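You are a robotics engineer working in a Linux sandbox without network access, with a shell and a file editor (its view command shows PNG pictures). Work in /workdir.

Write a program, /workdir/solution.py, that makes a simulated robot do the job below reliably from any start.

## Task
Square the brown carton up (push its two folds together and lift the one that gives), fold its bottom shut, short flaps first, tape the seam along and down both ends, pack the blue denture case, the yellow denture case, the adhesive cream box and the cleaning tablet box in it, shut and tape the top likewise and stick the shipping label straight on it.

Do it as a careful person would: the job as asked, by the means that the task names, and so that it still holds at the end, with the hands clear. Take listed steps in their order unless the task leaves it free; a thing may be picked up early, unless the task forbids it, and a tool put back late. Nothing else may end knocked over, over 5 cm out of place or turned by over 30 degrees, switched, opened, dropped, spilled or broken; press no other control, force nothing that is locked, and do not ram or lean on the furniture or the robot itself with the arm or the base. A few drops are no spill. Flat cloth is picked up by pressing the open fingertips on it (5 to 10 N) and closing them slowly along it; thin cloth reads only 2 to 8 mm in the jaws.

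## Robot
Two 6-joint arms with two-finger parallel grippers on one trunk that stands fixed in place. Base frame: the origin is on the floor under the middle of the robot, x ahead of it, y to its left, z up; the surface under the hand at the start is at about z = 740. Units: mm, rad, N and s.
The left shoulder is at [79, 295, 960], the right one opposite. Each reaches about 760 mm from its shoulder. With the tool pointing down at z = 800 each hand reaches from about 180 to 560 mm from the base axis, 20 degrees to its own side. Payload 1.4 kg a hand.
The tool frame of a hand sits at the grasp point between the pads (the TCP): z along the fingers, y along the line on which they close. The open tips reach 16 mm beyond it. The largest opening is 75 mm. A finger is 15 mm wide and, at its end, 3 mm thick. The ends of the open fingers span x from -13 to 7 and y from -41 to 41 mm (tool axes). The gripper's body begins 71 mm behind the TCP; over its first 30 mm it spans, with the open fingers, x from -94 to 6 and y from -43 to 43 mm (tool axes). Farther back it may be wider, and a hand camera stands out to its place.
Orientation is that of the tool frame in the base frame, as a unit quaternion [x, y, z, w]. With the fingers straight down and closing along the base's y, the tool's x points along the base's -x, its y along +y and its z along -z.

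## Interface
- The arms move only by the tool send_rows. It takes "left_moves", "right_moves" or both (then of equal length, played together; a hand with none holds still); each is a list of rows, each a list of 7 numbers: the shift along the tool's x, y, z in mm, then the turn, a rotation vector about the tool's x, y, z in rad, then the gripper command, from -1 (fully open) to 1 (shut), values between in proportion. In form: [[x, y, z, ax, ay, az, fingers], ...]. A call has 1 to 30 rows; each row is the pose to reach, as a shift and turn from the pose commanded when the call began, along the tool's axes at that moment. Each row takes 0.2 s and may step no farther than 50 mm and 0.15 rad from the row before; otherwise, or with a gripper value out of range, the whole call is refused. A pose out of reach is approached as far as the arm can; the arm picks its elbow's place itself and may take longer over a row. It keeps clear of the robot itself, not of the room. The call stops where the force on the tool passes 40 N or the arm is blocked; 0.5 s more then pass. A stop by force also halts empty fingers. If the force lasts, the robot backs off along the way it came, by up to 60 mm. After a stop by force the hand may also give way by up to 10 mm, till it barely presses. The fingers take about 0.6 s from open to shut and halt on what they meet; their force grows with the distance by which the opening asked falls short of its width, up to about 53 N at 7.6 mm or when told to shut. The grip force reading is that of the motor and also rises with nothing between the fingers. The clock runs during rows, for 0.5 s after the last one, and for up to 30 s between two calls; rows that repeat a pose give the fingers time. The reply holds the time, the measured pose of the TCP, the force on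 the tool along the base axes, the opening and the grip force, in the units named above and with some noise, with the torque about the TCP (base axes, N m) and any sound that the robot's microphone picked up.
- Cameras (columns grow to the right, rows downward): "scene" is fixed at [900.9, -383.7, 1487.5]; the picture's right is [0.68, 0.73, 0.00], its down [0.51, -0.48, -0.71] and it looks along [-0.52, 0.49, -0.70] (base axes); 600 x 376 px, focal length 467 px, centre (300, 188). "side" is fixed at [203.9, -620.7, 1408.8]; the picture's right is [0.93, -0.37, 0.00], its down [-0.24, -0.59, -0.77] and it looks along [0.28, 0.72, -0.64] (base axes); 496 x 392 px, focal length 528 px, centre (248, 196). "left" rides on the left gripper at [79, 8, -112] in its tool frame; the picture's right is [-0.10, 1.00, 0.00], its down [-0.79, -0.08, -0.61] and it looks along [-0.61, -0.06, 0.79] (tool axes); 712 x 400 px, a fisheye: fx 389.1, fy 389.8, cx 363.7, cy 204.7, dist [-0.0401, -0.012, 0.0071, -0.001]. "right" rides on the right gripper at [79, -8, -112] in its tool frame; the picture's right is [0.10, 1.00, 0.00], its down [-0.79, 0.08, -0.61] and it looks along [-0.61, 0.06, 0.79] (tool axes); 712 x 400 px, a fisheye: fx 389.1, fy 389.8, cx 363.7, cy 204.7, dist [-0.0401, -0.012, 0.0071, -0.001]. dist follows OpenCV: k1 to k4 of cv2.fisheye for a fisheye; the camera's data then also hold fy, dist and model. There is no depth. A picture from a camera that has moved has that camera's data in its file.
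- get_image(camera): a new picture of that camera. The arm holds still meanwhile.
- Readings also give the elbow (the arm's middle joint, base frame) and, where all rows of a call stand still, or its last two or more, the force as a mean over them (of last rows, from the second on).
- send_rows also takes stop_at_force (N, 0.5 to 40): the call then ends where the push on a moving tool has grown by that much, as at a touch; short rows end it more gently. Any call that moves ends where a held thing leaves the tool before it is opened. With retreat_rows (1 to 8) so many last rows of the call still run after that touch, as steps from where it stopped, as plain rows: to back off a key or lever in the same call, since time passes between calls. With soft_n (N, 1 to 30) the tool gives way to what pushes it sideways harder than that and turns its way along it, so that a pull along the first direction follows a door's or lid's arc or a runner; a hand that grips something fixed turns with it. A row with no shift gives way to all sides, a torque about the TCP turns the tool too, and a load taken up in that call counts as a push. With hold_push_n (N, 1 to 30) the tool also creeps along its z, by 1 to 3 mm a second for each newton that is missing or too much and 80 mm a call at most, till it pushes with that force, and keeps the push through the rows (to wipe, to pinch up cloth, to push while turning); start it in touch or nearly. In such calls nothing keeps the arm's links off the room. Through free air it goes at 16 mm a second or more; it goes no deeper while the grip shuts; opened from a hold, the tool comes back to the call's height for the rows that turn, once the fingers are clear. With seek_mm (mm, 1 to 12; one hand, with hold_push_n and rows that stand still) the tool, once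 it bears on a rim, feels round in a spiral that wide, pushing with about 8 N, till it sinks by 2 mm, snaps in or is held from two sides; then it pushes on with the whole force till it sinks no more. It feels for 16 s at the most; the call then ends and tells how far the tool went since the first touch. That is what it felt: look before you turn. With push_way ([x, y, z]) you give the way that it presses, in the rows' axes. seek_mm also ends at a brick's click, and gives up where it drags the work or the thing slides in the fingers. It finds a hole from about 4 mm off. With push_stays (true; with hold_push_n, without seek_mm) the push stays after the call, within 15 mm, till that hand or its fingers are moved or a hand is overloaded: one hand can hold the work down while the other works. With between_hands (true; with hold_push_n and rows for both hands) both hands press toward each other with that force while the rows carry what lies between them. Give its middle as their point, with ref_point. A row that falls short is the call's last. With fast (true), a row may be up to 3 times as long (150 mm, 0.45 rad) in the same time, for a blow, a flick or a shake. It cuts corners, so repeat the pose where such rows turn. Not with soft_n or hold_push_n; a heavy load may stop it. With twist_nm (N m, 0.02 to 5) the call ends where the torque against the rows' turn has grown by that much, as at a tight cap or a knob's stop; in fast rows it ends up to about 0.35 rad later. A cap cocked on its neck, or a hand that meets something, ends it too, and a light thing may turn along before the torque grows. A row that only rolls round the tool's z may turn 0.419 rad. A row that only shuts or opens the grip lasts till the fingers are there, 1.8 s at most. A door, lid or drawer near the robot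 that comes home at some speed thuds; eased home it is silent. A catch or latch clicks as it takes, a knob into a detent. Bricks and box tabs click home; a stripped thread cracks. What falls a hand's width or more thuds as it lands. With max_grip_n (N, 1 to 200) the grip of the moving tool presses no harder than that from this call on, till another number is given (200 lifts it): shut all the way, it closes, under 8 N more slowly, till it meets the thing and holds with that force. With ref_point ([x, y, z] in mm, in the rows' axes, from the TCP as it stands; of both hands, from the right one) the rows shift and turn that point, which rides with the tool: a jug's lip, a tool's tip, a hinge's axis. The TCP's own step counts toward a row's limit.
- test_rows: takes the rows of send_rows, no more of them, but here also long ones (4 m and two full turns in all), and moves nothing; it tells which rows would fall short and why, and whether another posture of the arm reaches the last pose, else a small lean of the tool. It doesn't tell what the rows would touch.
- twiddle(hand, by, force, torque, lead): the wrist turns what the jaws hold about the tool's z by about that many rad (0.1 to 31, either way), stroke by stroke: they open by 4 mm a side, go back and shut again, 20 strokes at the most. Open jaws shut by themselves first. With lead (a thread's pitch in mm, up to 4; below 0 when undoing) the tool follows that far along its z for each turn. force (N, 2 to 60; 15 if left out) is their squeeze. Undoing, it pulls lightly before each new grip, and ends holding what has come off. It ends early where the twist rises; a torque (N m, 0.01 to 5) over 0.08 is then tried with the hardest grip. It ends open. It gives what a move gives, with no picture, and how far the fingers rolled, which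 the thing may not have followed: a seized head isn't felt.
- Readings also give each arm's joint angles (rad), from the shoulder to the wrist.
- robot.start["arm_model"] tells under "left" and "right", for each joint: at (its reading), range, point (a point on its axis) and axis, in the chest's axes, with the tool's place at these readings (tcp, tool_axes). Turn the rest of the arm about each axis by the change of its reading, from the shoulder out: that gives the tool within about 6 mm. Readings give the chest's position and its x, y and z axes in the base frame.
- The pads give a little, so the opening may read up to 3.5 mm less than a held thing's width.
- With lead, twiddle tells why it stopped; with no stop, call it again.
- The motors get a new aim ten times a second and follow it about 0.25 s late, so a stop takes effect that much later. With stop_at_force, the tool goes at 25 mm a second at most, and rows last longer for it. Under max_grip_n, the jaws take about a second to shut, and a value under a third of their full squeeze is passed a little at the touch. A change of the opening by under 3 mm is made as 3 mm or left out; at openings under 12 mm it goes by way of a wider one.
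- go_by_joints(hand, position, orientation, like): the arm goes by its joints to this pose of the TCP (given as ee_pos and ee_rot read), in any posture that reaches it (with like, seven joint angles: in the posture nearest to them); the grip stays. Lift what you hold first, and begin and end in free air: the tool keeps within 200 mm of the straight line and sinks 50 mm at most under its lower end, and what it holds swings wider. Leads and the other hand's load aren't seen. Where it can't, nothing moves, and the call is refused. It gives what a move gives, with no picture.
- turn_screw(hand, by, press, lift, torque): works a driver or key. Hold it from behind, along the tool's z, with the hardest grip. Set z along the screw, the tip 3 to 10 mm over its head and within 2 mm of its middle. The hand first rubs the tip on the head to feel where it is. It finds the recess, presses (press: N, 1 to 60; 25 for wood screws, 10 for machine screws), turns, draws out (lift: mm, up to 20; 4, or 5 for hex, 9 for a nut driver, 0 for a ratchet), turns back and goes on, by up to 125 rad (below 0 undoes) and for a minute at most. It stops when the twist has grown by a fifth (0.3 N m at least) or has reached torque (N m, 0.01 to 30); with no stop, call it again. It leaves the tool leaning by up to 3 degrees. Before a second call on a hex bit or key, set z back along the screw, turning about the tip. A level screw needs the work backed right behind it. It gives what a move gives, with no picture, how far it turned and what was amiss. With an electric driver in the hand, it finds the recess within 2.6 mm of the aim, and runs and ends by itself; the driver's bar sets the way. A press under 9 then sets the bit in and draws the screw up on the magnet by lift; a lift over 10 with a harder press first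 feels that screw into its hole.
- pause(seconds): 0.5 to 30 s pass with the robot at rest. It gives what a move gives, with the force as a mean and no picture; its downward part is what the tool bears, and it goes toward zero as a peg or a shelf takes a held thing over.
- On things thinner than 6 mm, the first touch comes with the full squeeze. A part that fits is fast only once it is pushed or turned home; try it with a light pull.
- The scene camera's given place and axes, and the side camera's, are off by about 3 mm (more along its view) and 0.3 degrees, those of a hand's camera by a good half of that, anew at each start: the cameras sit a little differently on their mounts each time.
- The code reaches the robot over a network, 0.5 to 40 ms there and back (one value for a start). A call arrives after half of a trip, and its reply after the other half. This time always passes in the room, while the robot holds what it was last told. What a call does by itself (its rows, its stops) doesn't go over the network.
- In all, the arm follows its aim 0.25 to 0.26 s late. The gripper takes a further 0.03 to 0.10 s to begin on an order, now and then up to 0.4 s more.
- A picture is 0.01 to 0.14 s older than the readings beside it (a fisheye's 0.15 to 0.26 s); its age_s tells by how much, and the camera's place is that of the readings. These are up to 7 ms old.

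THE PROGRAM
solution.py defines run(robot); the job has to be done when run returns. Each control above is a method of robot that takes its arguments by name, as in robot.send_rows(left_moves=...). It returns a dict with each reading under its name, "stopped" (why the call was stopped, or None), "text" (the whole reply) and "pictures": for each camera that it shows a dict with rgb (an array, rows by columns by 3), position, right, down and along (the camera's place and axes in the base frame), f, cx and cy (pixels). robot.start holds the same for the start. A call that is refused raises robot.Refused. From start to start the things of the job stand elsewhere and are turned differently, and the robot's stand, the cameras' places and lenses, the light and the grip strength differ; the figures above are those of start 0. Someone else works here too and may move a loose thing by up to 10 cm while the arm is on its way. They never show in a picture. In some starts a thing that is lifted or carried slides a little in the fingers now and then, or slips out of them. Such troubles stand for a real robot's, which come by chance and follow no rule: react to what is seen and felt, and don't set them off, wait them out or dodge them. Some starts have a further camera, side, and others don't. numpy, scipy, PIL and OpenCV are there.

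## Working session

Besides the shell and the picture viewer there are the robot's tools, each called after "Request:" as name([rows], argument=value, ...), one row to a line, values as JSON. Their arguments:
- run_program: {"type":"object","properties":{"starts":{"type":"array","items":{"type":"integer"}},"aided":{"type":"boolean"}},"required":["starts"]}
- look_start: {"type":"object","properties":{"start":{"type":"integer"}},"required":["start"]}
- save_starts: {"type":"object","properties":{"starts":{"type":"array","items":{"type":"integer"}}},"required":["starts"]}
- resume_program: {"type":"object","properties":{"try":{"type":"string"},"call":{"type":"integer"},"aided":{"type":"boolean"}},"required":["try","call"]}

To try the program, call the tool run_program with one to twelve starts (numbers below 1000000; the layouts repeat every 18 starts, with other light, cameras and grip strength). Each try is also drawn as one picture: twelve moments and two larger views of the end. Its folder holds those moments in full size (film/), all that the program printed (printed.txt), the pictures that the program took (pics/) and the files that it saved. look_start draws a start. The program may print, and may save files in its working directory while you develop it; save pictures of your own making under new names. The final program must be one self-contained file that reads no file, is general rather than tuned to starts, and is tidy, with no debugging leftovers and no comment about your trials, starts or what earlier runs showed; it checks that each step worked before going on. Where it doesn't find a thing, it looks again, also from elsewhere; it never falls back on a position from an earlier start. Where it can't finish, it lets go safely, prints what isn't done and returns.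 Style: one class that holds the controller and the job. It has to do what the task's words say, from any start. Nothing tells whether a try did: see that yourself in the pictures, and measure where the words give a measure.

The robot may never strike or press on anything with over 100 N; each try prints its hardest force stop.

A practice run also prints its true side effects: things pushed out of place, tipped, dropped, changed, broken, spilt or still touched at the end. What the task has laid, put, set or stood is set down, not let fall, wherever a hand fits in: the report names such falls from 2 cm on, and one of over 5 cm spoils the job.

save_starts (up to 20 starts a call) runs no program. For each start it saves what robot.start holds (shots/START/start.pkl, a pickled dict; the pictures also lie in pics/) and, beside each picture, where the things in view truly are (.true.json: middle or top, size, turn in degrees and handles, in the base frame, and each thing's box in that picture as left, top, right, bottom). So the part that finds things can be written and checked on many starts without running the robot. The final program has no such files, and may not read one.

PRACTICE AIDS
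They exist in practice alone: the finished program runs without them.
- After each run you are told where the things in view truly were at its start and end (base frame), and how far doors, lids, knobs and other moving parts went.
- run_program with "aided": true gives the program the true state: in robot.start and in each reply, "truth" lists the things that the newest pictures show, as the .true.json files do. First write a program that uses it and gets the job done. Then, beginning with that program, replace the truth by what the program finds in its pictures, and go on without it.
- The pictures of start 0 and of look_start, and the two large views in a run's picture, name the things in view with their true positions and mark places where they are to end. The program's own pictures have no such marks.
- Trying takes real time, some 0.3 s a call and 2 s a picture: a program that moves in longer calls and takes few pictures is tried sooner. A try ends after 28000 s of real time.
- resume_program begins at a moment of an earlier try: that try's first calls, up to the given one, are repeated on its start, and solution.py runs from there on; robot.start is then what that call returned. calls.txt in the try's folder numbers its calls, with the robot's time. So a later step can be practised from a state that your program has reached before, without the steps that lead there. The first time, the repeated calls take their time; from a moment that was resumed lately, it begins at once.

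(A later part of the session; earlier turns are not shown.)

```bash
cd /workdir; cat src/base.py; cat b.sh; cat d.sh
```

```text
import json, pickle
import cv2
import numpy as np
from scipy import ndimage
from scipy.spatial.transform import Rotation as Rot

np.set_printoptions(precision=2, suppress=True, linewidth=200)
HANDS = ("left", "right")
SIDE = {"left": 1.0, "right": -1.0}
EX, EY, EZ = np.eye(3)
TABLE = 740.0
Q_MIN = np.array([-2.583, -1.536, 0.035, -1.536, 0.035, -2.059])
Q_MAX = np.array([3.019, 2.059, 3.054, 1.536, 3.107, 2.059])
rad, deg = np.radians, np.degrees


def vec(*a):
    return np.array(a, float)


def unit(v):
    v = np.asarray(v, float)
    return v / np.linalg.norm(v)


def rot(axis, degrees):
    return Rot.from_rotvec(unit(axis) * rad(degrees)).as_matrix()


def rotvec(R):
    return Rot.from_matrix(R).as_rotvec()


def frame(z, y):
    z = unit(z)
    y = unit(np.asarray(y, float) - z * np.dot(y, z))
    return np.column_stack([np.cross(y, z), y, z])


DOWN = frame(-EZ, EY)


def down(yaw=0.0, pitch=0.0, roll=0.0):
    """yaw about the vertical, pitch: fingers lean forward, roll about the fingers (anticlockwise from above)."""
    return rot(EZ, yaw) @ rot(EY, -pitch) @ rot(EZ, roll) @ DOWN


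def fk(hand, q):
    s = SIDE[hand]
    B = rot(EZ, -s * deg(q[0]))
    pts = [vec(60, 300 * s, 960) + B @ vec(20, 0, 0)]
    A = B @ rot(EY, deg(q[1]))
    pts.append(pts[-1] + A @ vec(0, 0, 264))
    A = A @ rot(EY, deg(q[2]))
    pts.append(pts[-1] + A @ vec(-60, 0, 245))
    A = A @ rot(EY, deg(q[3]))
    pts.append(pts[-1] + A @ vec(0, 0, 74))
    R = A @ rot(EX, -s * (deg(q[4]) - 90)) @ rot(EZ, -s * deg(q[5]))
    return pts[-1] + R @ vec(44, 0, 166.3), R, pts


def ik(hand, p, R):
    """Joint angles and the margin (rad) to the nearest joint limit; negative when out of reach."""
    s = SIDE[hand]
    w = p - R @ vec(44, 0, 166.3) - vec(60, 300 * s, 960)
    a = np.arctan2(w[1], w[0])
    M = rot(EZ, -deg(a)) @ R
    phi = np.arctan2(M[0, 2], M[2, 2])
    if phi < -0.5:
        phi += 2 * np.pi
    b = np.arcsin(np.clip(-M[1, 2], -1, 1))
    N = (rot(EY, deg(phi)) @ rot(EX, deg(b))).T @ M
    r = np.hypot(w[0], w[1]) - 20 - 74 * np.sin(phi)
    h = w[2] - 74 * np.cos(phi)
    fore = np.hypot(245, 60)
    d = np.hypot(r, h)
    c = (d * d - 264 ** 2 - fore ** 2) / (2 * 264 * fore)
    e = np.arccos(np.clip(c, -1, 1))
    q2 = np.arctan2(r, h) - np.arctan2(fore * np.sin(e), 264 + fore * np.cos(e))
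    q3 = e + np.arctan2(60, 245)
    q = vec(-s * a, q2, q3, phi - q2 - q3, np.pi / 2 - s * b, -s * np.arctan2(N[1, 0], N[0, 0]))
    margin = min(np.min(q - Q_MIN), np.min(Q_MAX - q), (264 + fore - d) / 100)
    return q, margin


KP = np.array([80, 80, 80, 10, 10, 10.0])
RUB = np.array([0.8, 1.0, 1.0, 0.15, 0.12, 0.08])


def jacobian(hand, q, at=None):
    """Motion (m, rad) of a point that rides with the tool, for each joint."""
    p, R, _ = fk(hand, q)
    r = np.zeros(3) if at is None else R.T @ (at - p)
    J = np.zeros((6, 6))
    for i in range(6):
        p1, R1, _ = fk(hand, q + np.eye(6)[i] * 1e-5)
        J[:3, i], J[3:, i] = (p1 + R1 @ r - p - R @ r) * 100, rotvec(R1 @ R.T) * 1e5
    return J


def bear(hand, p, R, *loads):
    """The pose to command so that the tool stands at p, R while it exerts the forces (force, point)."""
    q = ik(hand, p, R)[0]
    return fk(hand, q + sum(jacobian(hand, q, at)[:3].T @ F for F, at in loads) / KP)[:2]


def project(pic, pts):
    pts = np.asarray(pts, float)
    d = pts - pic["position"]
    x, y, z = d @ pic["right"], d @ pic["down"], d @ pic["along"]
    if pic.get("model") == "fisheye":
        r = np.hypot(x, y) + 1e-9
        t = np.arctan2(r, z)
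        k = pic["dist"]
        g = t * (1 + k[0] * t ** 2 + k[1] * t ** 4 + k[2] * t ** 6 + k[3] * t ** 8) / r
    else:
        g = 1 / np.maximum(z, 1e-6)
    return np.stack([pic["cx"] + pic["f"] * x * g, pic["cy"] + pic.get("fy", pic["f"]) * y * g], -1)


def rays(pic, px):
    px = np.asarray(px, float)
    x, y = (px[..., 0] - pic["cx"]) / pic["f"], (px[..., 1] - pic["cy"]) / pic.get("fy", pic["f"])
    z = np.ones_like(x)
    if pic.get("model") == "fisheye":
        r = np.hypot(x, y) + 1e-9
        t, k = r.copy(), pic["dist"]
        for _ in range(8):
            t = r / (1 + k[0] * t ** 2 + k[1] * t ** 4 + k[2] * t ** 6 + k[3] * t ** 8)
        x, y, z = x / r * np.sin(t), y / r * np.sin(t), np.cos(t)
    d = x[..., None] * pic["right"] + y[..., None] * pic["down"] + z[..., None] * pic["along"]
    return d / np.linalg.norm(d, axis=-1, keepdims=True)


def on_plane(pic, px, z):
    d = rays(pic, px)
    return pic["position"] + d * ((z - pic["position"][2]) / d[..., 2])[..., None]


def error(hand, p, R):
    """Shift and turn from the pose that the motors read to the true one."""
    s = SIDE[hand]
    w = p - R @ vec(44, 0, 166.3) - vec(60, 300 * s, 960)
    B = rot(EZ, deg(np.arctan2(w[1], w[0])))
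    return B @ vec(0, 8 * s, -3), B @ rot(EY, 3.0) @ B.T


def to_true(hand, p, R):
    d, D = error(hand, p, R)
    return p + d, D @ R


def to_read(hand, p, R):
    a, A = p, R
    for _ in range(3):
        d, D = error(hand, a, A)
        a, A = p - d, D.T @ R
    return a, A


DBG = open("dbg.txt", "w")


def say(*a):
    print(*a, file=DBG, flush=True)


class Base:
    def __init__(self, robot):
        self.robot = robot
        self.truth = {}
        self.log = []
        self.moves = []
        self.now = {}
        self.take(robot.start)
        self.cmd = {h: self.read(h) for h in HANDS}
        self.goal = {h: self.pose(h) for h in HANDS}
        self.grip = {h: 1 - 2 * min(self.now[h + "_opening"], 75) / 75 for h in HANDS}

    def take(self, reply):
        self.now = {**self.now, **reply}
        for t in reply.get("truth") or []:
            self.truth[t["name"].replace("brown carton ", "")] = t
        return reply

    def read(self, h):
        return vec(*self.now[h + "_ee_pos"]), Rot.from_quat(self.now[h + "_ee_rot"]).as_matrix()

    def pose(self, h):
        return to_true(h, *self.read(h))

    def look(self, *cameras, tag=""):
        for camera in cameras:
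            r = self.take(self.robot.get_image(camera=camera))
            self.log.append((tag, camera, self.now))
        return r["pictures"][camera]

    def dump(self):
        pickle.dump(self.log, open("log.pkl", "wb"))
        pickle.dump(self.moves, open("moves.pkl", "wb"))

    def felt(self, h, at=None, *loads):
        q = ik(h, *self.read(h))[0]
        tau = KP * (ik(h, *self.cmd[h])[0] - q) - sum(jacobian(h, q, a)[:3].T @ F for F, a in loads)
        return np.linalg.lstsq(jacobian(h, q, at)[:3].T / RUB[:, None], tau / RUB, rcond=None)[0]

    def show(self, tag, hands=HANDS):
        for h in hands:
            p, R = self.pose(h)
            say(tag, h[0], "p", p.round(1), "err", (p - self.goal[h][0]).round(1), deg(rotvec(R @ self.goal[h][1].T)).round(1), "F", self.felt(h).round(1),
                "op", self.now[h + "_opening"], "STOP" if self.now["stopped"] else "")

    def angles(self, tag=""):
        fresh = {t["name"].replace("brown carton ", ""): t for t in self.now.get("truth") or []}
        say(tag, "  ".join("".join(w[0] for w in n.split()).replace("fb", "Fb").replace("ft", "Ft") + "=%d" % t["now"] for n, t in sorted(fresh.items()) if "now" in t and "door" not in n),
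            *[(t["centre"], t["yaw"], t["tilt"]) for n, t in fresh.items() if n == "brown carton"], *[("in", t["top"], t["yaw"]) for n, t in fresh.items() if n == "inside"])

    def swing(self, h, p, R, g=None, **kw):
        """Goes to a pose along a straight line in joint space."""
        q0, q1 = ik(h, *self.goal[h])[0], ik(h, p, R)[0]
        n = int(np.max(np.abs(q1 - q0)) / 0.08) + 1
        return self.move(**{h: [(*fk(h, q0 + (q1 - q0) * k / n)[:2], g) for k in range(1, n + 1)]}, **kw)

    def sync(self, h, p=None, R=None):
        a, A = self.pose(h)
        p, R = a if p is None else p, A if R is None else R
        a, A = to_read(h, p, R)
        self.take(self.robot.go_by_joints(hand=h, position=[*map(float, a)], orientation=[*map(float, Rot.from_matrix(A).as_quat())]))
        self.goal[h], self.cmd[h] = (p, R), (a, A)

    def wait(self, s):
        self.take(self.robot.pause(seconds=s))

    def settle(self, h, rounds=2):
        p, R = self.goal[h]
        for _ in range(rounds):
            a, A = self.pose(h)
            self.move(**{h: (self.goal[h][0] + 0.9 * (p - a), R @ A.T @ self.goal[h][1])})

    def move(self, left=None, right=None, step=30.0, turn=0.14, **opts):
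        """Each hand gets a list of waypoints (p, R, grip); None keeps the former value."""
        ways = {h: ([w] if isinstance(w, tuple) else w) for h, w in (("left", left), ("right", right)) if w is not None}
        last = {h: (*self.goal[h], self.grip[h]) for h in ways}
        rows = {h: [] for h in ways}
        for i in range(max(len(w) for w in ways.values())):
            goal, n = {}, 1
            for h, w in ways.items():
                g = tuple(w[min(i, len(w) - 1)]) + (None, None)
                goal[h] = tuple(b if a is None else a for a, b in zip(g[:3], last[h]))
                n = max(n, np.linalg.norm(goal[h][0] - last[h][0]) / step, np.linalg.norm(rotvec(last[h][1].T @ goal[h][1])) / turn)
            n = int(np.ceil(n - 1e-6))
            for h in ways:
                (p0, R0, _), (p1, R1, g) = last[h], goal[h]
                w = rotvec(R0.T @ R1)
                rows[h] += [(p0 + (p1 - p0) * k / n, R0 @ Rot.from_rotvec(w * k / n).as_matrix(), g) for k in range(1, n + 1)]
                last[h] = goal[h]
        total = len(next(iter(rows.values())))
        size = int(np.ceil(total / np.ceil(total / 30)))
        for h in rows:
            m = min(ik(h, *to_read(h, p, R))[1] for p, R, g in rows[h])
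            if m < 0:
                say("OUT OF REACH", h, m, deg(ik(h, *to_read(h, *rows[h][-1][:2]))[0]))
        for i in range(0, total, size):
            args = {}
            for h in rows:
                p0, R0 = self.cmd[h]
                args[h + "_moves"] = [[*map(float, R0.T @ (a - p0)), *map(float, rotvec(R0.T @ A)), float(g)] for p, R, g in rows[h][i:i + size] for a, A in [to_read(h, p, R)]]
            before = dict(self.cmd)
            self.take(self.robot.send_rows(**args, **opts))
            for h in rows:
                p, R, self.grip[h] = rows[h][i:i + size][-1]
                self.goal[h], self.cmd[h] = (p, R), to_read(h, p, R)
            self.moves.append((before, dict(self.cmd), args, opts, {k: v for k, v in self.now.items() if k not in ("pictures", "arm_model")}))
            extra = [l for l in self.now["text"].split("\n") if l and not l.startswith(("time", "left_", "right_", "chest", "left joints", "right joints", "stops so far"))]
            if extra:
                say("TEXT", *extra)
            if self.now["stopped"] or "out of reach" in self.now["text"]:
                say("STOPPED", self.now["stopped"])
                for h in rows:
                    self.cmd[h], self.goal[h] = self.read(h), self.pose(h)
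                return False
        return True


def truepic(r, cam):
    pic = dict(r["pictures"][cam])
    if cam in HANDS:
        pr, Rr = vec(*r[cam + "_ee_pos"]), Rot.from_quat(r[cam + "_ee_rot"]).as_matrix()
        d, D = error(cam, pr, Rr)
        pic["position"] = pr + d + D @ (pic["position"] - pr)
        for k in ("right", "down", "along"):
            pic[k] = D @ pic[k]
    return pic
#!/bin/bash
cd /workdir; cat src/base.py "$@" > solution.py; python3 -m py_compile solution.py
#!/bin/bash
d=$(ls -d /workdir/runs/*/ | sort | tail -${2:-1}); for x in $d; do echo $x; sed -E 's/(bbf|btf|lbf|ltf|rbf|rtf|Fbf|Ftf)=-?[01] +//g; s/(bw|rw)=[0-9]+ +//g; s/  +/ /g; s/\.0([],])/\1/g' $x/dbg.txt | cut -c1-${1:-200}; done
```

```bash
cd /workdir; cat src/see.py; cat dev.py; cat t_ba5.py
```

```text
def sag(q):
    """How far the wrist gives under the hand's weight, for rows of joint angles."""
    lean, swing = q[:, 1:4].sum(1), q[:, 4] - np.pi / 2
    give = np.zeros_like(q)
    give[:, 3], give[:, 4] = np.sin(lean) * (0.95 + 0.62 * np.cos(swing)), 0.62 * np.sin(swing) * np.cos(lean)
    return rad(0.6) * give


def to_pixels(view, points):
    d = (points - view["eye"]) @ view["axes"]
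    r = np.hypot(d[..., 0], d[..., 1]) + 1e-9
    if view["dist"] is None:
        scale = 1 / np.maximum(d[..., 2], 1e-6)
    else:
        t = np.minimum(np.arctan2(r, d[..., 2]), 1.5)
        scale = t * np.polyval([*view["dist"][::-1], 1], t * t) / r
    return view["centre"] + view["focal"] * d[..., :2] * scale[..., None]


def to_rays(view, pixels):
    d = (pixels - view["centre"]) / view["focal"]
    r = np.linalg.norm(d, axis=-1, keepdims=True) + 1e-9
    t = np.arctan(r) if view["dist"] is None else r
    for _ in range(0 if view["dist"] is None else 6):
        t = r / np.polyval([*view["dist"][::-1], 1], t * t)
    return np.concatenate([d / r * np.sin(t), np.cos(t)], -1) @ view["axes"].T


def to_level(view, pixels, z):
    d = to_rays(view, pixels)
    return view["eye"] + d * (z - view["eye"][2]) / np.minimum(d[..., 2:], -1e-3)


def sample(image, pixels, outside=0.0):
    return ndimage.map_coordinates(image, [pixels[..., 1], pixels[..., 0]], order=1, cval=outside)


def entry(eye, rays, box):
    """How far along each ray the box begins; infinite where the ray misses it."""
    middle, axes, half = box
    o, d = (eye - middle) @ axes, rays @ axes + 1e-12
    a, b = (-half - o) / d, (half - o) / d
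    near, far = np.minimum(a, b).max(-1), np.maximum(a, b).min(-1)
    return np.where((near < far) & (near > 0), near, np.inf)


def depth(eye, rays, boxes):
    return np.min([np.full(rays.shape[:-1], np.inf)] + [entry(eye, rays, box) for box in boxes], 0)


def edge_points(boxes, spacing):
    """Points along the boxes' edges: the box's number, the place in it and the edge's direction."""
    out = []
    for i, (_, _, half) in enumerate(boxes):
        for k in np.flatnonzero(half > spacing):
            n = int(2 * half[k] / spacing)
            for signs in ((0, 1, 1), (0, 1, -1), (0, -1, 1), (0, -1, -1)):
                places = np.roll(signs, k) * half + np.outer(np.linspace(-1, 1, n + 2)[1:-1], np.eye(3)[k] * half[k])
                out.append(np.column_stack([np.full(n, i), places, np.tile(np.eye(3)[k], (n, 1))]))
    return np.vstack(out)


def placed(boxes, marks):
    i = marks[:, 0].astype(int)
    return np.array([b[0] for b in boxes])[i] + np.einsum("nij,nj->ni", np.array([b[1] for b in boxes])[i], marks[:, 1:4])


def outline(view, colour, boxes, reach, spacing=6, blockers=()):
    """Points on the boxes' outline, with the pixel at which the colour ends near each and the outward direction there."""
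    marks = edge_points(boxes, spacing)
    points = placed(boxes, marks)
    px = to_pixels(view, points)
    t = to_pixels(view, placed(boxes, marks[:, :4] + np.pad(marks[:, 4:], ((0, 0), (1, 0))))) - px
    n = t[:, ::-1] * (1, -1) / (np.linalg.norm(t, axis=1, keepdims=True) + 1e-9)
    hit = [np.isfinite(depth(view["eye"], to_rays(view, px + n * s), boxes)) for s in (-0.2, 0.2, -3, 3)]
    n *= np.where(hit[0], 1, -1)[:, None]
    ok = (hit[0] != hit[1]) & (hit[2] == hit[0]) & (hit[3] == hit[1]) & (sample(view["open"], px) > 0.99)
    ok &= depth(view["eye"], to_rays(view, px), blockers) > np.linalg.norm(points - view["eye"], axis=1) - 3
    marks, px, n = marks[ok], px[ok], n[ok]
    steps = np.arange(-reach - 3, reach + 3.1, 0.5)
    line = px[:, None] + steps[:, None] * n[:, None]
    mask, level = tint(view, colour)
    inside, value = sample(mask, line), sample(level, line)
    fall = (value[:, 4:-8] - value[:, 8:-4]) * (inside[:, :-12] > 0.5) * (inside[:, 12:] < 0.5) * (sample(view["open"], line)[:, 12:] > 0.99)
    fall = np.pad(fall, ((0, 0), (1, 1)))
    k, rows = np.clip((fall / (1 + (np.linspace(-1, 1, fall.shape[1])) ** 2)).argmax(1), 1, fall.shape[1] - 2), np.arange(len(px))
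    a, b, c = fall[rows, k - 1], fall[rows, k], fall[rows, k + 1]
    shift = -reach + 0.5 * (k - 1 + np.clip(0.5 * (a - c) / np.minimum(a - 2 * b + c, -1e-6), -1, 1))
    found = b > 3
    return marks[found], (px + n * shift[:, None])[found], n[found], len(px)


def tint(view, colour):
    """Where the picture has that colour, and a level that falls at its rim."""
    if colour not in view:
        r, g, b = np.moveaxis(cv2.GaussianBlur(view["rgb"].astype(np.float32), (0, 0), 0.7) / view["cast"], -1, 0)
        top = np.maximum(np.maximum(r, g), b) + 4
        hue = deg(np.arctan2(np.sqrt(3) * (g - b), 2 * r - g - b))
        full = 1 - (np.minimum(np.minimum(r, g), b) + 4) / top
        low, high, least, most, bright, weights = COLOURS[colour]
        mask = ((hue - low) % 360 < high - low) & (full > least) & (full < most) & (top > bright) & (view["open"] > 0)
        view[colour] = mask.astype(np.float32), weights[0] * r + weights[1] * g + weights[2] * b
    return view[colour]


COLOURS = {"brown": (22, 48, 0.22, 0.68, 35, (1, 0, -1))}


def misses(view, boxes, found):
    marks, px, n = found[:3]
    return ((to_pixels(view, placed(boxes, marks)) - px) * n).sum(1)


def improve(residual, x):
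    """One Gauss-Newton step."""
    r = residual(x)
    J = np.column_stack([(residual(x + 1e-4 * e) - r) * 1e4 for e in np.eye(len(x))])
    return x - np.linalg.lstsq(J, r, rcond=None)[0]


def flat_carton(x):
    """The panels of the flat carton; x: its middle and yaw."""
    G = rot(EZ, x[2])
    parts = [(70, 1.8, 0, 118, 95), (-70, 10.9, 0, 118, 95), (95, 8, -2, 48, 70), (95, 8, -2, 114.5, 64), (-95, 4, -2, 48, 70), (-95, 4, -2, 114.5, 64)]
    return [(vec(x[0], x[1], TABLE + z) + G[:, 1] * v, G @ rot(EX, tilt), vec(a, b, 1.75)) for v, z, tilt, a, b in parts]


def matches(views):
    """Pairs of rays, in their cameras' axes, that seem to show the same spot."""
    sift, seen, rows = cv2.SIFT_create(1200, contrastThreshold=0.02), [], []
    for i, view in enumerate(views):
        keys, d = sift.detectAndCompute(cv2.cvtColor(view["rgb"], cv2.COLOR_RGB2GRAY), view["open"].astype(np.uint8))
        d, rays = np.sqrt(d / d.sum(1, keepdims=True)), to_rays(view, np.array([k.pt for k in keys]) - 0.25) @ view["axes"]
        for j, (e, others) in enumerate(seen):
            S = d @ e.T
            best, two = S.argmax(1), np.partition(S, -2, 1)[:, -2:]
            ok = (S.argmax(0)[best] == np.arange(len(d))) & (1 - two[:, 1] < 0.64 * (1 - two[:, 0]))
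            rows.append(np.column_stack([np.full((ok.sum(), 3), (i, j, ok.sum())), rays[ok], others[best[ok]]]))
        seen.append((d, rays))
    return np.vstack(rows)


def aim(views, errors):
    """Gives the hand views their true places; errors: for each hand six joint offsets and the camera's shift and turn."""
    for hand, e in zip(HANDS, errors):
        own = [v for v in views if v["hand"] == hand]
        if own:
            q = np.array([v["q"] for v in own])
            turn = Rot.from_rotvec(rad(e[9:])).as_matrix()
            for v, p, R in zip(own, *chain(hand, q + rad(e[:6]) + sag(q))[:2]):
                v["eye"], v["axes"] = p + R @ (v["mount"][0] + e[6:9]), R @ turn @ v["mount"][1]


def crossing(views, pairs):
    """By how many pixels the paired rays miss each other, and whether they meet at a likely place."""
    eye, axes = np.array([v["eye"] for v in views]), np.array([v["axes"] for v in views])
    i, j = pairs[:, :2].T.astype(int)
    a, b, base = np.einsum("nij,nj->ni", axes[i], pairs[:, 3:6]), np.einsum("nij,nj->ni", axes[j], pairs[:, 6:]), eye[j] - eye[i]
    n = np.cross(a, b)
    size = (n * n).sum(1) + 1e-9
    far = np.array([(np.cross(base, d) * n).sum(1) / size for d in (b, a)])
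    return 390 * (n * base).sum(1) / np.sqrt(size) / (np.hypot(*far) + 1e-9), (far > 80).all(0) & (far < 1200).all(0) & (size > 0.01)


def calibrate(views, locate):
    """The arms' errors and the flat carton's pose that fit the hand pictures best."""
    pairs = matches(views)
    usual, spread = np.tile([0, 0.3, 0, 1.5] + [0] * 8, 2), np.tile([1.2, 0.6, 0.6, 2.2, 1.5, 1.5] + [1.7] * 3 + [0.17] * 3, 2)
    x = np.r_[usual, 0, 0, 0]
    for step, scale in enumerate((25, 15, 9, 5, 3, 2, 4, 3, 2, 1.2, 1, 1)):
        aim(views, x[:24].reshape(2, 12))
        if step == 6:
            x[24:] = locate(views)
        miss, likely = crossing(views, pairs)
        weight = likely / (1 + (miss / scale) ** 2) / np.sqrt(1 + pairs[:, 2] / 15)
        found = [(v, outline(v, "brown", flat_carton(x[24:]), round(4 * scale), 10)) for v in views] if step >= 6 else []
        trust = [0.6 / (1 + (misses(v, flat_carton(x[24:]), f) / scale / 1.5) ** 2) for v, f in found]

        def residual(y):
            aim(views, y[:24].reshape(2, 12))
            boxes = flat_carton(y[24:])
            parts = [crossing(views, pairs)[0] * weight] + [misses(v, boxes, f) * w for (v, f), w in zip(found, trust)]
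            return np.r_[np.concatenate(parts) / scale, (y[:24] - usual) / spread]
        x = improve(residual, x)
    aim(views, x[:24].reshape(2, 12))
    return x[:24].reshape(2, 12), x[24:], np.concatenate([misses(v, flat_carton(x[24:]), f) for v, f in found])


def make_view(picture, hand=None, pose=None, opening=0):
    rgb = np.asarray(picture["rgb"])
    view = dict(rgb=rgb, hand=hand, eye=vec(*picture["position"]), axes=np.column_stack([picture[k] for k in ("right", "down", "along")]),
                focal=vec(picture["f"], picture.get("fy", picture["f"])), centre=vec(picture["cx"], picture["cy"]), dist=picture.get("dist"),
                open=np.ones(rgb.shape[:2], np.float32), cast=np.ones(3, np.float32))
    if hand:
        p, R = pose
        view.update(q=ik(hand, p, R)[0], mount=(R.T @ (view["eye"] - p), R.T @ view["axes"]))
        for side in (-1, 1):
            for part in ([(x, side * (opening / 2 + y), z) for x, z, thick in FINGER_RIM for y in (-1, thick)], [(x, y, z) for x in (-97, 8) for y in np.linspace(-50, 50, 9) for z in (-60, -88)]):
                hull = cv2.convexHull(to_pixels(view, p + np.array(part) @ R.T).astype(np.int32))
                cv2.fillConvexPoly(view["open"], hull, 0)
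        view["open"] = cv2.erode(view["open"], np.ones((13, 13)))
    return view


FINGER_RIM = [(7, 16, 3), (-5, 16, 3), (7, -5, 8), (7, -28, 17), (7, -45, 29), (7, -62, 29), (-55, -42, 28), (-97, -56, 28)]
import pickle,sys,time
exec(open('src/base.py').read().replace('open("dbg.txt", "w")','sys.stdout'))
for f in ('geo','see'): exec(open(f'src/{f}.py').read())
def load(run):
    log=pickle.load(open(f'runs/{run}/log.pkl','rb')); V=[]; T={}
    for tag,cam,r in log:
        T.update({t['name'].replace('brown carton ',''):t for t in r.get('truth') or []})
        if cam in HANDS:
            V.append(make_view(r['pictures'][cam],cam,(vec(*r[cam+'_ee_pos']),Rot.from_quat(r[cam+'_ee_rot']).as_matrix()),r[cam+'_opening']))
    return V,T
def flat_truth(T):
    l,b=vec(*T['left wall']['centre']),vec(*T['back wall']['centre']); v=unit((l-vec(*T['back wall']['pivot']))*(1,1,0))
    c=(l-95*v+b+70*v)/2
    return vec(c[0],c[1],deg(np.arctan2(-v[0],v[1])))
def draw(v,boxes,found=None,scale=1):
    im=cv2.resize((v['rgb']*(0.5+0.5*v['open'][...,None])).astype(np.uint8)[...,::-1],None,fx=scale,fy=scale,interpolation=cv2.INTER_CUBIC)
    P=lambda a:tuple(int(round((k+.5)*scale-.5)) for k in np.clip(a,-1e4,1e4))
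    if boxes:
      for a in to_pixels(v,placed(boxes,edge_points(boxes,4) if found is None else found[0])): cv2.circle(im,P(a),1,(0,0,255),-1)
    if found is not None:
        for a in found[1]: cv2.circle(im,P(a),1,(0,255,0),-1)
    return im
def sheet(ims,cols,path='v/m.png',scale=1):
    h,w=max(i.shape[0] for i in ims),max(i.shape[1] for i in ims); out=np.zeros((h*-(-len(ims)//cols),w*cols,3),np.uint8)
    for k,i in enumerate(ims): out[k//cols*h:k//cols*h+i.shape[0],k%cols*w:k%cols*w+i.shape[1]]=i
    cv2.imwrite(path,cv2.resize(out,None,fx=scale,fy=scale,interpolation=cv2.INTER_AREA))
from dev import *
def tops(V,T):
    pr=matches(V); m,ok=crossing(V,pr); pr=pr[ok&(abs(m)<1)]
    eye, axes = np.array([v["eye"] for v in V]), np.array([v["axes"] for v in V]); i, j = pr[:, :2].T.astype(int)
    a, b, base = np.einsum("nij,nj->ni", axes[i], pr[:, 3:6]), np.einsum("nij,nj->ni", axes[j], pr[:, 6:]), eye[j] - eye[i]
    n=np.cross(a,b); s=(n*n).sum(1); X=(eye[i]+a*((np.cross(base,b)*n).sum(1)/s)[:,None])[s>.08]; out=[]
    for nme in('blue denture case','yellow denture case','cleaning tablet box','adhesive cream box','shipping label'):
        t_=T[nme]; L=(X-t_['centre'])@rot(EZ,t_['yaw']); ok=(abs(L[:,:2])<vec(*t_['size'][:2])/2-5).all(1)&(abs(L[:,2]-t_['size'][2]/2)<12)
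        out.append(np.median(L[ok,2])-t_['size'][2]/2 if ok.sum()>3 else np.nan)
    return np.round(out,1)
rng=np.random.default_rng(0)
for run in sys.argv[1:]:
    A,T=load(run); ref=None; ct=flat_truth(T)
    for size in(22,8,8,8,6):
        V=[A[k] for k in np.r_[rng.permutation(22)[:size],22+rng.permutation(22)[:size]]]; t=time.time()
        e,c,m=calibrate(V,lambda V:ct+(5,-5,1)); t=time.time()-t
        tcp=np.vstack([chain(h,np.array([v['q'] for v in A if v['hand']==h])+rad(e[k,:6]))[0] for k,h in enumerate(HANDS)])
        if ref is None:
            ref=tcp; print(e.round(2).tolist())
            sheet([draw(v,flat_carton(c),outline(v,'brown',flat_carton(c),4)) for v in V[::8]],2)
        print(run,size,'%.0fs'%t,len(m),'%.2f %.2f'%(np.median(abs(m)),np.median(m)),'carton',(c-ct).round(1),'tcp rms',np.sqrt(((tcp-ref)**2).mean(0)).round(1),'tops',tops(V,T))
```

```bash
cd /workdir; cat src/geo.py src/sq.py src/turn.py
```

```text
def turns(axis, angles):
    return Rot.from_rotvec(np.multiply.outer(angles, axis)).as_matrix()


def chain(hand, q):
    """For rows of joint angles: the tool's place and axes, the axes behind joint 4, and shoulder, elbow, joint 4 and wrist."""
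    s = SIDE[hand]
    B = turns(EZ, -s * q[:, 0])
    pts = [vec(60, 300 * s, 960) + B @ vec(20, 0, 0)]
    for angle, link in zip(np.cumsum(q[:, 1:4], 1).T, (vec(0, 0, 264), vec(-60, 0, 245), vec(0, 0, 74))):
        A = B @ turns(EY, angle)
        pts.append(pts[-1] + A @ link)
    R = A @ turns(EX, -s * (q[:, 4] - np.pi / 2)) @ turns(EZ, -s * q[:, 5])
    return pts[-1] + R @ vec(44, 0, 166.3), R, A, pts


def solve(hand, p, R):
    """For rows of poses: the joint angles, and the margin (rad) to the nearest limit, negative when out of reach."""
    s = SIDE[hand]
    w = p - R @ vec(44, 0, 166.3) - vec(60, 300 * s, 960)
    a = np.arctan2(w[:, 1], w[:, 0])
    M = turns(EZ, -a) @ R
    phi = (np.arctan2(M[:, 0, 2], M[:, 2, 2]) + 0.5) % (2 * np.pi) - 0.5
    b = np.arcsin(np.clip(-M[:, 1, 2], -1, 1))
    N = turns(EX, -b) @ turns(EY, -phi) @ M
    r, h = np.hypot(w[:, 0], w[:, 1]) - 20 - 74 * np.sin(phi), w[:, 2] - 74 * np.cos(phi)
    fore, d = np.hypot(245, 60), np.hypot(r, h)
    e = np.arccos(np.clip((d * d - 264 ** 2 - fore ** 2) / (2 * 264 * fore), -1, 1))
    q2 = np.arctan2(r, h) - np.arctan2(fore * np.sin(e), 264 + fore * np.cos(e))
    q3 = e + np.arctan2(60, 245)
    q = np.column_stack([-s * a, q2, q3, phi - q2 - q3, np.pi / 2 - s * b, -s * np.arctan2(N[:, 1, 0], N[:, 0, 0])])
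    return q, np.minimum(np.minimum(q - Q_MIN, Q_MAX - q).min(1), (264 + fore - d) / 100)


FINGER = np.array([(-3, 1.5, 14, 2), (5, 1.5, 14, 2), (-10, 3, 4, 3), (4, 3, 4, 3), (-19, 4, -6, 4), (3, 4, -6, 4), (-27, 6, -18, 6), (1, 6, -18, 6),
                   (-35, 8, -30, 8), (-1, 8, -30, 8), (-43, 14, -50, 14), (-7, 14, -50, 14), (-84, 14, -63, 12)], float)
PALM = np.array([(x, y, -77, 12) for x in (-83, -44, -5) for y in (-32, 0, 32)] + [(-44, 0, -115, 30), (-44, 0, -150, 30), (-44, 0, -180, 32),
                (5, 0, -128, 9), (35, 0, -128, 9), (58, 0, -128, 9), (86, 0, -126, 21)], float)
TIPS = 8


def balls(hand, p, R, opening):
    """Spheres that cover the arm at rows of poses, the fingertips first; and the margin to the joint limits."""
    q, margin = solve(hand, p, R)
    fingers = np.stack([FINGER + (0, opening / 2, 0, 0), (FINGER + (0, opening / 2, 0, 0)) * (1, -1, 1, 1)], 1).reshape(-1, 4)
    tool = np.vstack([fingers, PALM])
    _, _, A, (shoulder, elbow, j4, wrist) = chain(hand, q)
    rest = [(wrist - 62 * A[:, :, 0], 42), ((wrist + j4) / 2 - 45 * A[:, :, 0], 30), (j4, 45)]
    knee = j4 - 230 * (A @ turns(EY, -q[:, 3]))[:, :, 2]
    rest += [(j4 + (knee - j4) * k, 42) for k in (0.25, 0.5, 0.75, 1)] + [(elbow, 48)] + [(shoulder + (elbow - shoulder) * k, 38) for k in (0.5, 0.75)]
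    centres = np.concatenate([p[:, None] + tool[:, :3] @ R.transpose(0, 2, 1), np.stack([c for c, r in rest], 1)], 1)
    return centres, np.r_[tool[:, 3], [r for c, r in rest]], margin


def box_gap(centres, radii, box):
    middle, axes, half = box
    d = np.abs((centres - middle) @ axes) - half
    return np.linalg.norm(np.maximum(d, 0), axis=-1) + np.minimum(d.max(-1), 0) - radii


def ball_gap(a, ra, b, rb):
    d = (a * a).sum(-1)[:, :, None] + (b * b).sum(-1)[:, None] - 2 * a @ b.transpose(0, 2, 1)
    return np.sqrt(np.maximum(d, 0)) - ra[:, None] - rb


BODY = [(vec(0, 0, 825), np.eye(3), vec(180, 430, 27)), (vec(0, 0, 1200), np.eye(3), vec(30, 30, 400))]


def search(score, low, high, rounds=6, size=80, seed=0):
    """The parameters within the bounds that score highest."""
    rng = np.random.default_rng(seed)
    low, high = np.array(low, float), np.array(high, float)
    X = rng.uniform(low, high, (3 * size, len(low)))
    S = np.array([score(x) for x in X])
    for _ in range(rounds):
        top = np.argsort(-S)[:size // 6]
        X, S = X[top], S[top]
        spread = 0.6 * X.std(0) + 0.01 * (high - low)
        new = np.clip(X[rng.integers(len(X), size=size) ** 2 // len(X)] + spread * rng.normal(size=(size, len(low))), low, high)
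        X, S = np.vstack([X, new]), np.r_[S, [score(x) for x in new]]
    return X[S.argmax()], S.max()

TIP = vec(0, 0, 16)


def flatframe(T):
    f = T["front bottom flap"]
    v = vec(*f["axis"]); v[2] = 0; v = unit(v); u = np.cross(v, EZ)
    c = vec(*f["pivot"]) + 48 * u - 70 * v; c[2] = TABLE
    return c, u, v


def gcmd(opening):
    return 2 * (75 - opening) / 75 - 1


def at(h, t, R, F=(0, 0, 0), off=TIP):
    return bear(h, t - R @ off, R, (vec(*F), t))


def square(b, top=148, zl=0.0, zr=8.5, shift=90):
    OFF = {"left": TIP, "right": vec(0, -13, 16)}
    tip = lambda h: b.pose(h)[0] + b.pose(h)[1] @ OFF[h]
    A = lambda h, t, F=(0, 0, 0): at(h, t, R[h], F, OFF[h])
    c, u, v = flatframe(b.truth)
    yaw = deg(np.arctan2(u[1], u[0]))
    R = {"left": rot(u, -30) @ down(yaw, 10), "right": rot(u, 20) @ down(yaw, 20)}
    P = {h: c + v * 190 * SIDE[h] for h in HANDS}
    b.move(left=A("left", P["left"] + EZ * 60) + (1,), right=A("right", P["right"] + EZ * 60) + (gcmd(26),))
    b.move(**{h: A(h, P[h] + EZ * 15) for h in HANDS}, step=15)
    b.move(**{h: A(h, P[h], (0, 0, -4)) for h in HANDS}, step=5)
    z0 = {h: tip(h)[2] for h in HANDS}
    Z = {"left": z0["left"] + zl, "right": z0["right"] + zr}
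    off = {h: 0.0 for h in HANDS}
    for y in (187, 184, 181, 178, 174, 170, 166, 162):
        b.move(**{h: A(h, (c + v * y * SIDE[h]) * vec(1, 1, 0) + EZ * (Z[h] + off[h])) for h in HANDS}, step=5)
        for h in HANDS:
            off[h] += 0.7 * (Z[h] - tip(h)[2])
    T = {h: tip(h) for h in HANDS}
    say("tips", T, z0)
    L = lambda y, z, fy=0, fz=0: A("left", T["left"] + v * y + EZ * z, v * fy + EZ * fz)
    Rt = lambda y, z, fy=0, fz=0: A("right", T["right"] + v * y + EZ * z, v * fy + EZ * fz)
    b.move(left=L(0, 0, -7, -0.6), right=Rt(0, 0, 8, -1), step=8)
    b.move(right=Rt(0, 30, 8), step=8)
    for f in (12, 16, 20, 23, 26, 29, 32, 35):
        b.move(left=L(0, 0, -f * 0.9, -2), right=Rt(0, 30, f, -0.08 * f), step=10); b.angles(f)
        if b.truth["left wall"]["now"] > 5:
            break
    arc = lambda a, s=0, fy=0, fz=0, dz=0: Rt(140 - 140 * np.cos(rad(a)) - s, 140 * np.sin(rad(a)) - 10 + dz, fy, fz)
    for a, f in ((17, 19), (24, 17), (32, 13), (40, 9), (50, 6), (60, 3)):
        b.move(left=L(0, 0, -f, -3), right=arc(a, 0, f, -f * np.tan(rad(a / 3)), 5), step=12); b.angles(a); b.show(a, ["right"])
    b.move(left=L(0, 4), right=arc(60))
    b.move(left=L(-shift, 4), right=arc(60, shift), step=10); b.show("shift"); b.angles()
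    for a in (75, 90, 100):
        b.move(right=arc(a, shift, 1), step=10); b.show(a, ["right"]); b.angles()
    b.move(right=arc(100, shift, 1, -5, -3), step=5); b.show("press", ["right"]); b.angles()
    b.move(left=L(-shift + 20, 50), step=15)
    b.move(left=L(-shift + 60, 200))
    for a in (110, 120, 130, 138):
        b.move(right=arc(a, shift, 2, -3, 3), step=10); b.show(a, ["right"]); b.angles()
    b.wait(15)
    for a in (135, 120, 105, 90):
        b.move(right=arc(a, shift, 0, 0, 10), step=10); b.angles(a)
    b.move(right=arc(85, shift, 0, 0, 60), step=10); b.angles("free")


def thing_boxes(T):
    out = [T["wall"]] if "wall" in T else []
    for n, t in T.items():
        if n != "wall" and "size" in t and "centre" in t and len(t["size"]) == 3 and "carton" not in n and n != "label feeder":
            c, h = vec(*t["centre"]), vec(*t["size"]) / 2
            if n == "shipping label":
                c, h = c * (1, 1, 0) + (0, 0, 778) + rot(EZ, t["yaw"]) @ vec(0, 13, 0), vec(60, 72, 38)
            out.append((c, rot(EZ, t["yaw"]), h))
    return out


def room_gap(h, p, R, opening, boxes, table=True):
    c, r, m = balls(h, p, R, opening)
    g = min([m.min() * 150] + [box_gap(c, r, B).min() - 10 for B in BODY] + [box_gap(c, r, B).min() for B in boxes] + [(c[..., 2] - r).min() - TABLE if table else 1e3])
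    return g, c, r


def plan_turn(c0, C0, c1, C1, boxes, grip, share=1.0):
    w = rotvec(C1 @ C0.T)
    ks = np.linspace(0, 1, 5)
    D = Rot.from_rotvec(ks[:, None] * w).as_matrix()
    Dh = Rot.from_rotvec(ks[:, None] * w * share).as_matrix()
    Cs = D @ C0
    cs = c0 + (c1 - c0) * ks[:, None]
    cs[:, 2] = TABLE + np.abs(Cs[:, 2, :]) @ vec(95, 70, 120)
    out = {}
    for h in HANDS:
        s = SIDE[h]
        wide = h == "right"
        def poses(x):
            y = vec(0, np.cos(rad(x[0])), np.sin(rad(x[0])))
            R = Cs @ frame(-s * EX * np.cos(rad(x[1])) + np.cross(EX, y) * np.sin(rad(x[1])), y)
            if not wide:
                R = Rot.from_rotvec(ks[:, None] * w * x[3]).as_matrix() @ R[0] @ rot(EZ, x[2])
            return cs + Cs @ vec(95 * s, *grip) - R @ TIP, R
        def score(x):
            p, R = poses(x)
            g, c, r = room_gap(h, p, R, 70 * wide, boxes)
            loc = (c - cs[:, None]) @ Cs
            dist = np.linalg.norm(loc[0] - vec(95 * s, *grip), axis=-1)
            own = box_gap(loc, r, (np.zeros(3), np.eye(3), vec(95, 70, 120)))
            return min(g, (own[:, TIPS:] / np.minimum(dist[TIPS:] / 120, 1)).min(), 30 + 100 * (abs(np.cos(rad(x[0]))) - 0.7) if wide else 35 + 5 * x[3])
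        x, sc = search(score, (-90, -70, -180, 0.3), (270, 70, 180, 1))
        say("turn", h, x, sc)
        out[h] = poses(x)
    return out, cs, Cs


def transit(b, h, p, R, boxes, g=None, extra=None):
    """Goes through free air along a curve in joint space that keeps clear of things."""
    o = HANDS[h == "left"]
    op = lambda k: (1 - b.grip[k]) * 37.5
    oc, orad, _ = balls(o, b.goal[o][0][None], b.goal[o][1][None], op(o))
    q0, q1 = ik(h, *b.goal[h])[0], ik(h, p, R)[0]
    opening = max(op(h), 0 if g is None else (1 - g) * 37.5)
    def curve(x, n):
        t = np.linspace(0, 1, n)[:, None]
        return q0 + (q1 - q0) * t + 3 * t * (1 - t) * ((1 - t) * x[:6] + t * x[6:])
    def gaps(x):
        q = curve(x, 21)
        P, Rs = chain(h, q)[:2]
        c, r, m = balls(h, P, Rs, opening)
        m = np.minimum(m, np.minimum(q - Q_MIN, Q_MAX - q).min(1))
        if extra is not None:
            c, r = np.concatenate([c, P[:, None] + extra[:, :3] @ Rs.transpose(0, 2, 1)], 1), np.r_[r, extra[:, 3]]
        return np.min([m * 300, (c[..., 2] - r).min(1) - TABLE, ball_gap(c, r, oc, orad).min((1, 2))] + [box_gap(c, r, B).min(1) for B in BODY + boxes], 0), P
    def score(x):
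        G, P = gaps(x)
        s = np.r_[0, np.cumsum(np.linalg.norm(np.diff(P, axis=0), axis=1))]
        want = np.minimum(35, np.minimum(G[0] + 0.25 * s, G[-1] + 0.25 * (s[-1] - s)))
        return min((G - want).min(), 0) - 3 * np.abs(x).sum() - s[-1] / 100
    x = np.zeros(12)
    if gaps(x)[0].min() < 35:
        best = score(x)
        for size in (0.4, 1.0):
            y, sc = search(score, [-size] * 12, [size] * 12, rounds=10, size=60)
            if sc > best:
                x, best = y, sc
            if best > -15:
                break
        say("transit", h, round(best), gaps(x)[0].round())
    n = int(np.abs(np.diff(curve(x, 21), axis=0)).max(1).sum() / 0.07) + 2
    return b.move(**{h: [(a, A, g) for a, A in zip(*chain(h, curve(x, n)[1:])[:2])]}, step=45, turn=0.145)


def quarter(b, c0, C0, c1, C1, grip, squeeze=4):
    boxes = thing_boxes(b.truth)
    out, cs, Cs = plan_turn(c0, C0, c1, C1, boxes, grip)
    X = C0[:, 0]
    own = [(c0, C0, vec(95, 70, 120))]
    for h in HANDS:
        p, R = out[h]
        transit(b, h, p[0] + X * SIDE[h] * 30, R[0], boxes + own, gcmd(70 * (h == 'right')))
    def W(k, f, out_by=0, dz=0):
        return {h: bear(h, out[h][0][k] + Cs[k][:, 0] * SIDE[h] * out_by + EZ * dz, out[h][1][k], (-f * SIDE[h] * Cs[k][:, 0], out[h][0][k] + out[h][1][k] @ TIP)) for h in HANDS}
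    b.move(**W(0, 0), step=8)
    b.move(**W(0, squeeze), step=8); b.show("pinch"); b.angles()
    for k in range(5):
        b.move(**W(k, squeeze, 0, 20), step=12, turn=0.08); b.angles(k)
    b.look("side", "scene")
    b.move(**W(4, squeeze, 0, -5), step=6); b.show("down"); b.angles()
    b.move(**W(4, 0, 30, -3), step=8); b.angles("free")


def hoist(b, c0, C0, end, c1, yaw1, sag=8):
    """end: -1 bottom, +1 top flap. C0: carton axes with Y up. Stands the carton with that end up."""
    boxes = thing_boxes(b.truth)
    X, up, out = C0[:, 0], C0[:, 1], C0[:, 2] * end
    axis = np.cross(out, up)
    dyaw = yaw1 - deg(np.arctan2(-out[1], -out[0]))
    hinge0 = c0 + up * 70 + out * 48
    back = rot(EZ, dyaw) @ -out
    hinge1 = c1 * (1, 1, 0) + EZ * (TABLE + 168) + back * 70
    ks = np.array([0, 0, 0.5, 1, 1, 1, 1, 1])
    edge = hinge1 - back * 140 - EZ * 168
    arc = [edge + back * (140 * np.sin(a) - 168 * np.cos(a)) + EZ * (168 * np.sin(a) + 140 * np.cos(a)) for a in rad((57, 57, 68, 79, 90))]
    top = arc[0] + EZ * 18
    hinges = np.array([hinge0, hinge0 + EZ * 30, (hinge0 + top) / 2 + EZ * 25, top] + [a + EZ * 3 for a in arc[1:]])
    def poses(x, side):
        bend, slant, along = x
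        R0 = frame(-out * np.cos(rad(slant)) + X * np.sin(rad(slant)), up * side)
        tilt = bend + (90 - bend) * ks
        D = turns(EZ, rad(dyaw * ks)) @ turns(axis, rad(tilt))
        p, R = hinges + D @ (out * 48 + X * along), D @ R0
        p[0] = hinge0 + out * 70 + X * along + D[0] @ (-out * 22 + up * (38 * np.tan(rad(bend)) + 20 - 37))
        return p, R
    def score(x, h, side):
        p, R = poses(x, side)
        g, c, r = room_gap(h, p, R, 40, boxes)
        c0_, r0_, _ = balls(h, p[:1], R[:1], 75)
        walls = min(box_gap(c0_, r0_, (c0 + X * s * 95, C0, vec(2, 70, 118))).min() for s in (-1, 1))
        return min(g, walls + 15, box_gap(c0_[:, 26:], r0_[26:], (c0, C0, vec(95, 70, 120))).min(), 45) - 0.3 * x[0] - 0.1 * abs(x[2])
    found = [(search(lambda x: score(x, h, side), (10, -60, -40), (45, 60, 40), rounds=4, size=42), h, side) for h in HANDS for side in (-1, 1)]
    say("hoist", found)
    (x, sc), h, side = max(found, key=lambda f: f[0][1])
    p, R = poses(x, side)
    transit(b, h, p[0] - R[0][:, 2] * 60, R[0], boxes + [(c0, C0, vec(95, 70, 120))], -1)
    b.move(**{h: (p[0], R[0])}, step=15); b.angles("in")
    b.move(**{h: [(p[1], R[1], -0.5)] + [(None, None, 1)] * 4}, step=10); b.angles("shut"); b.show("shut", [h])
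    for k in range(2, 8):
        b.move(**{h: (p[k], R[k])}, step=12, turn=0.08); b.angles(k); b.show(k, [h])
    b.move(**{h: [(None, None, 0.2)] * 3}); b.angles("open")
    b.move(**{h: (p[7] + EZ * 70,)}, step=15); b.angles("free")
    return h
```

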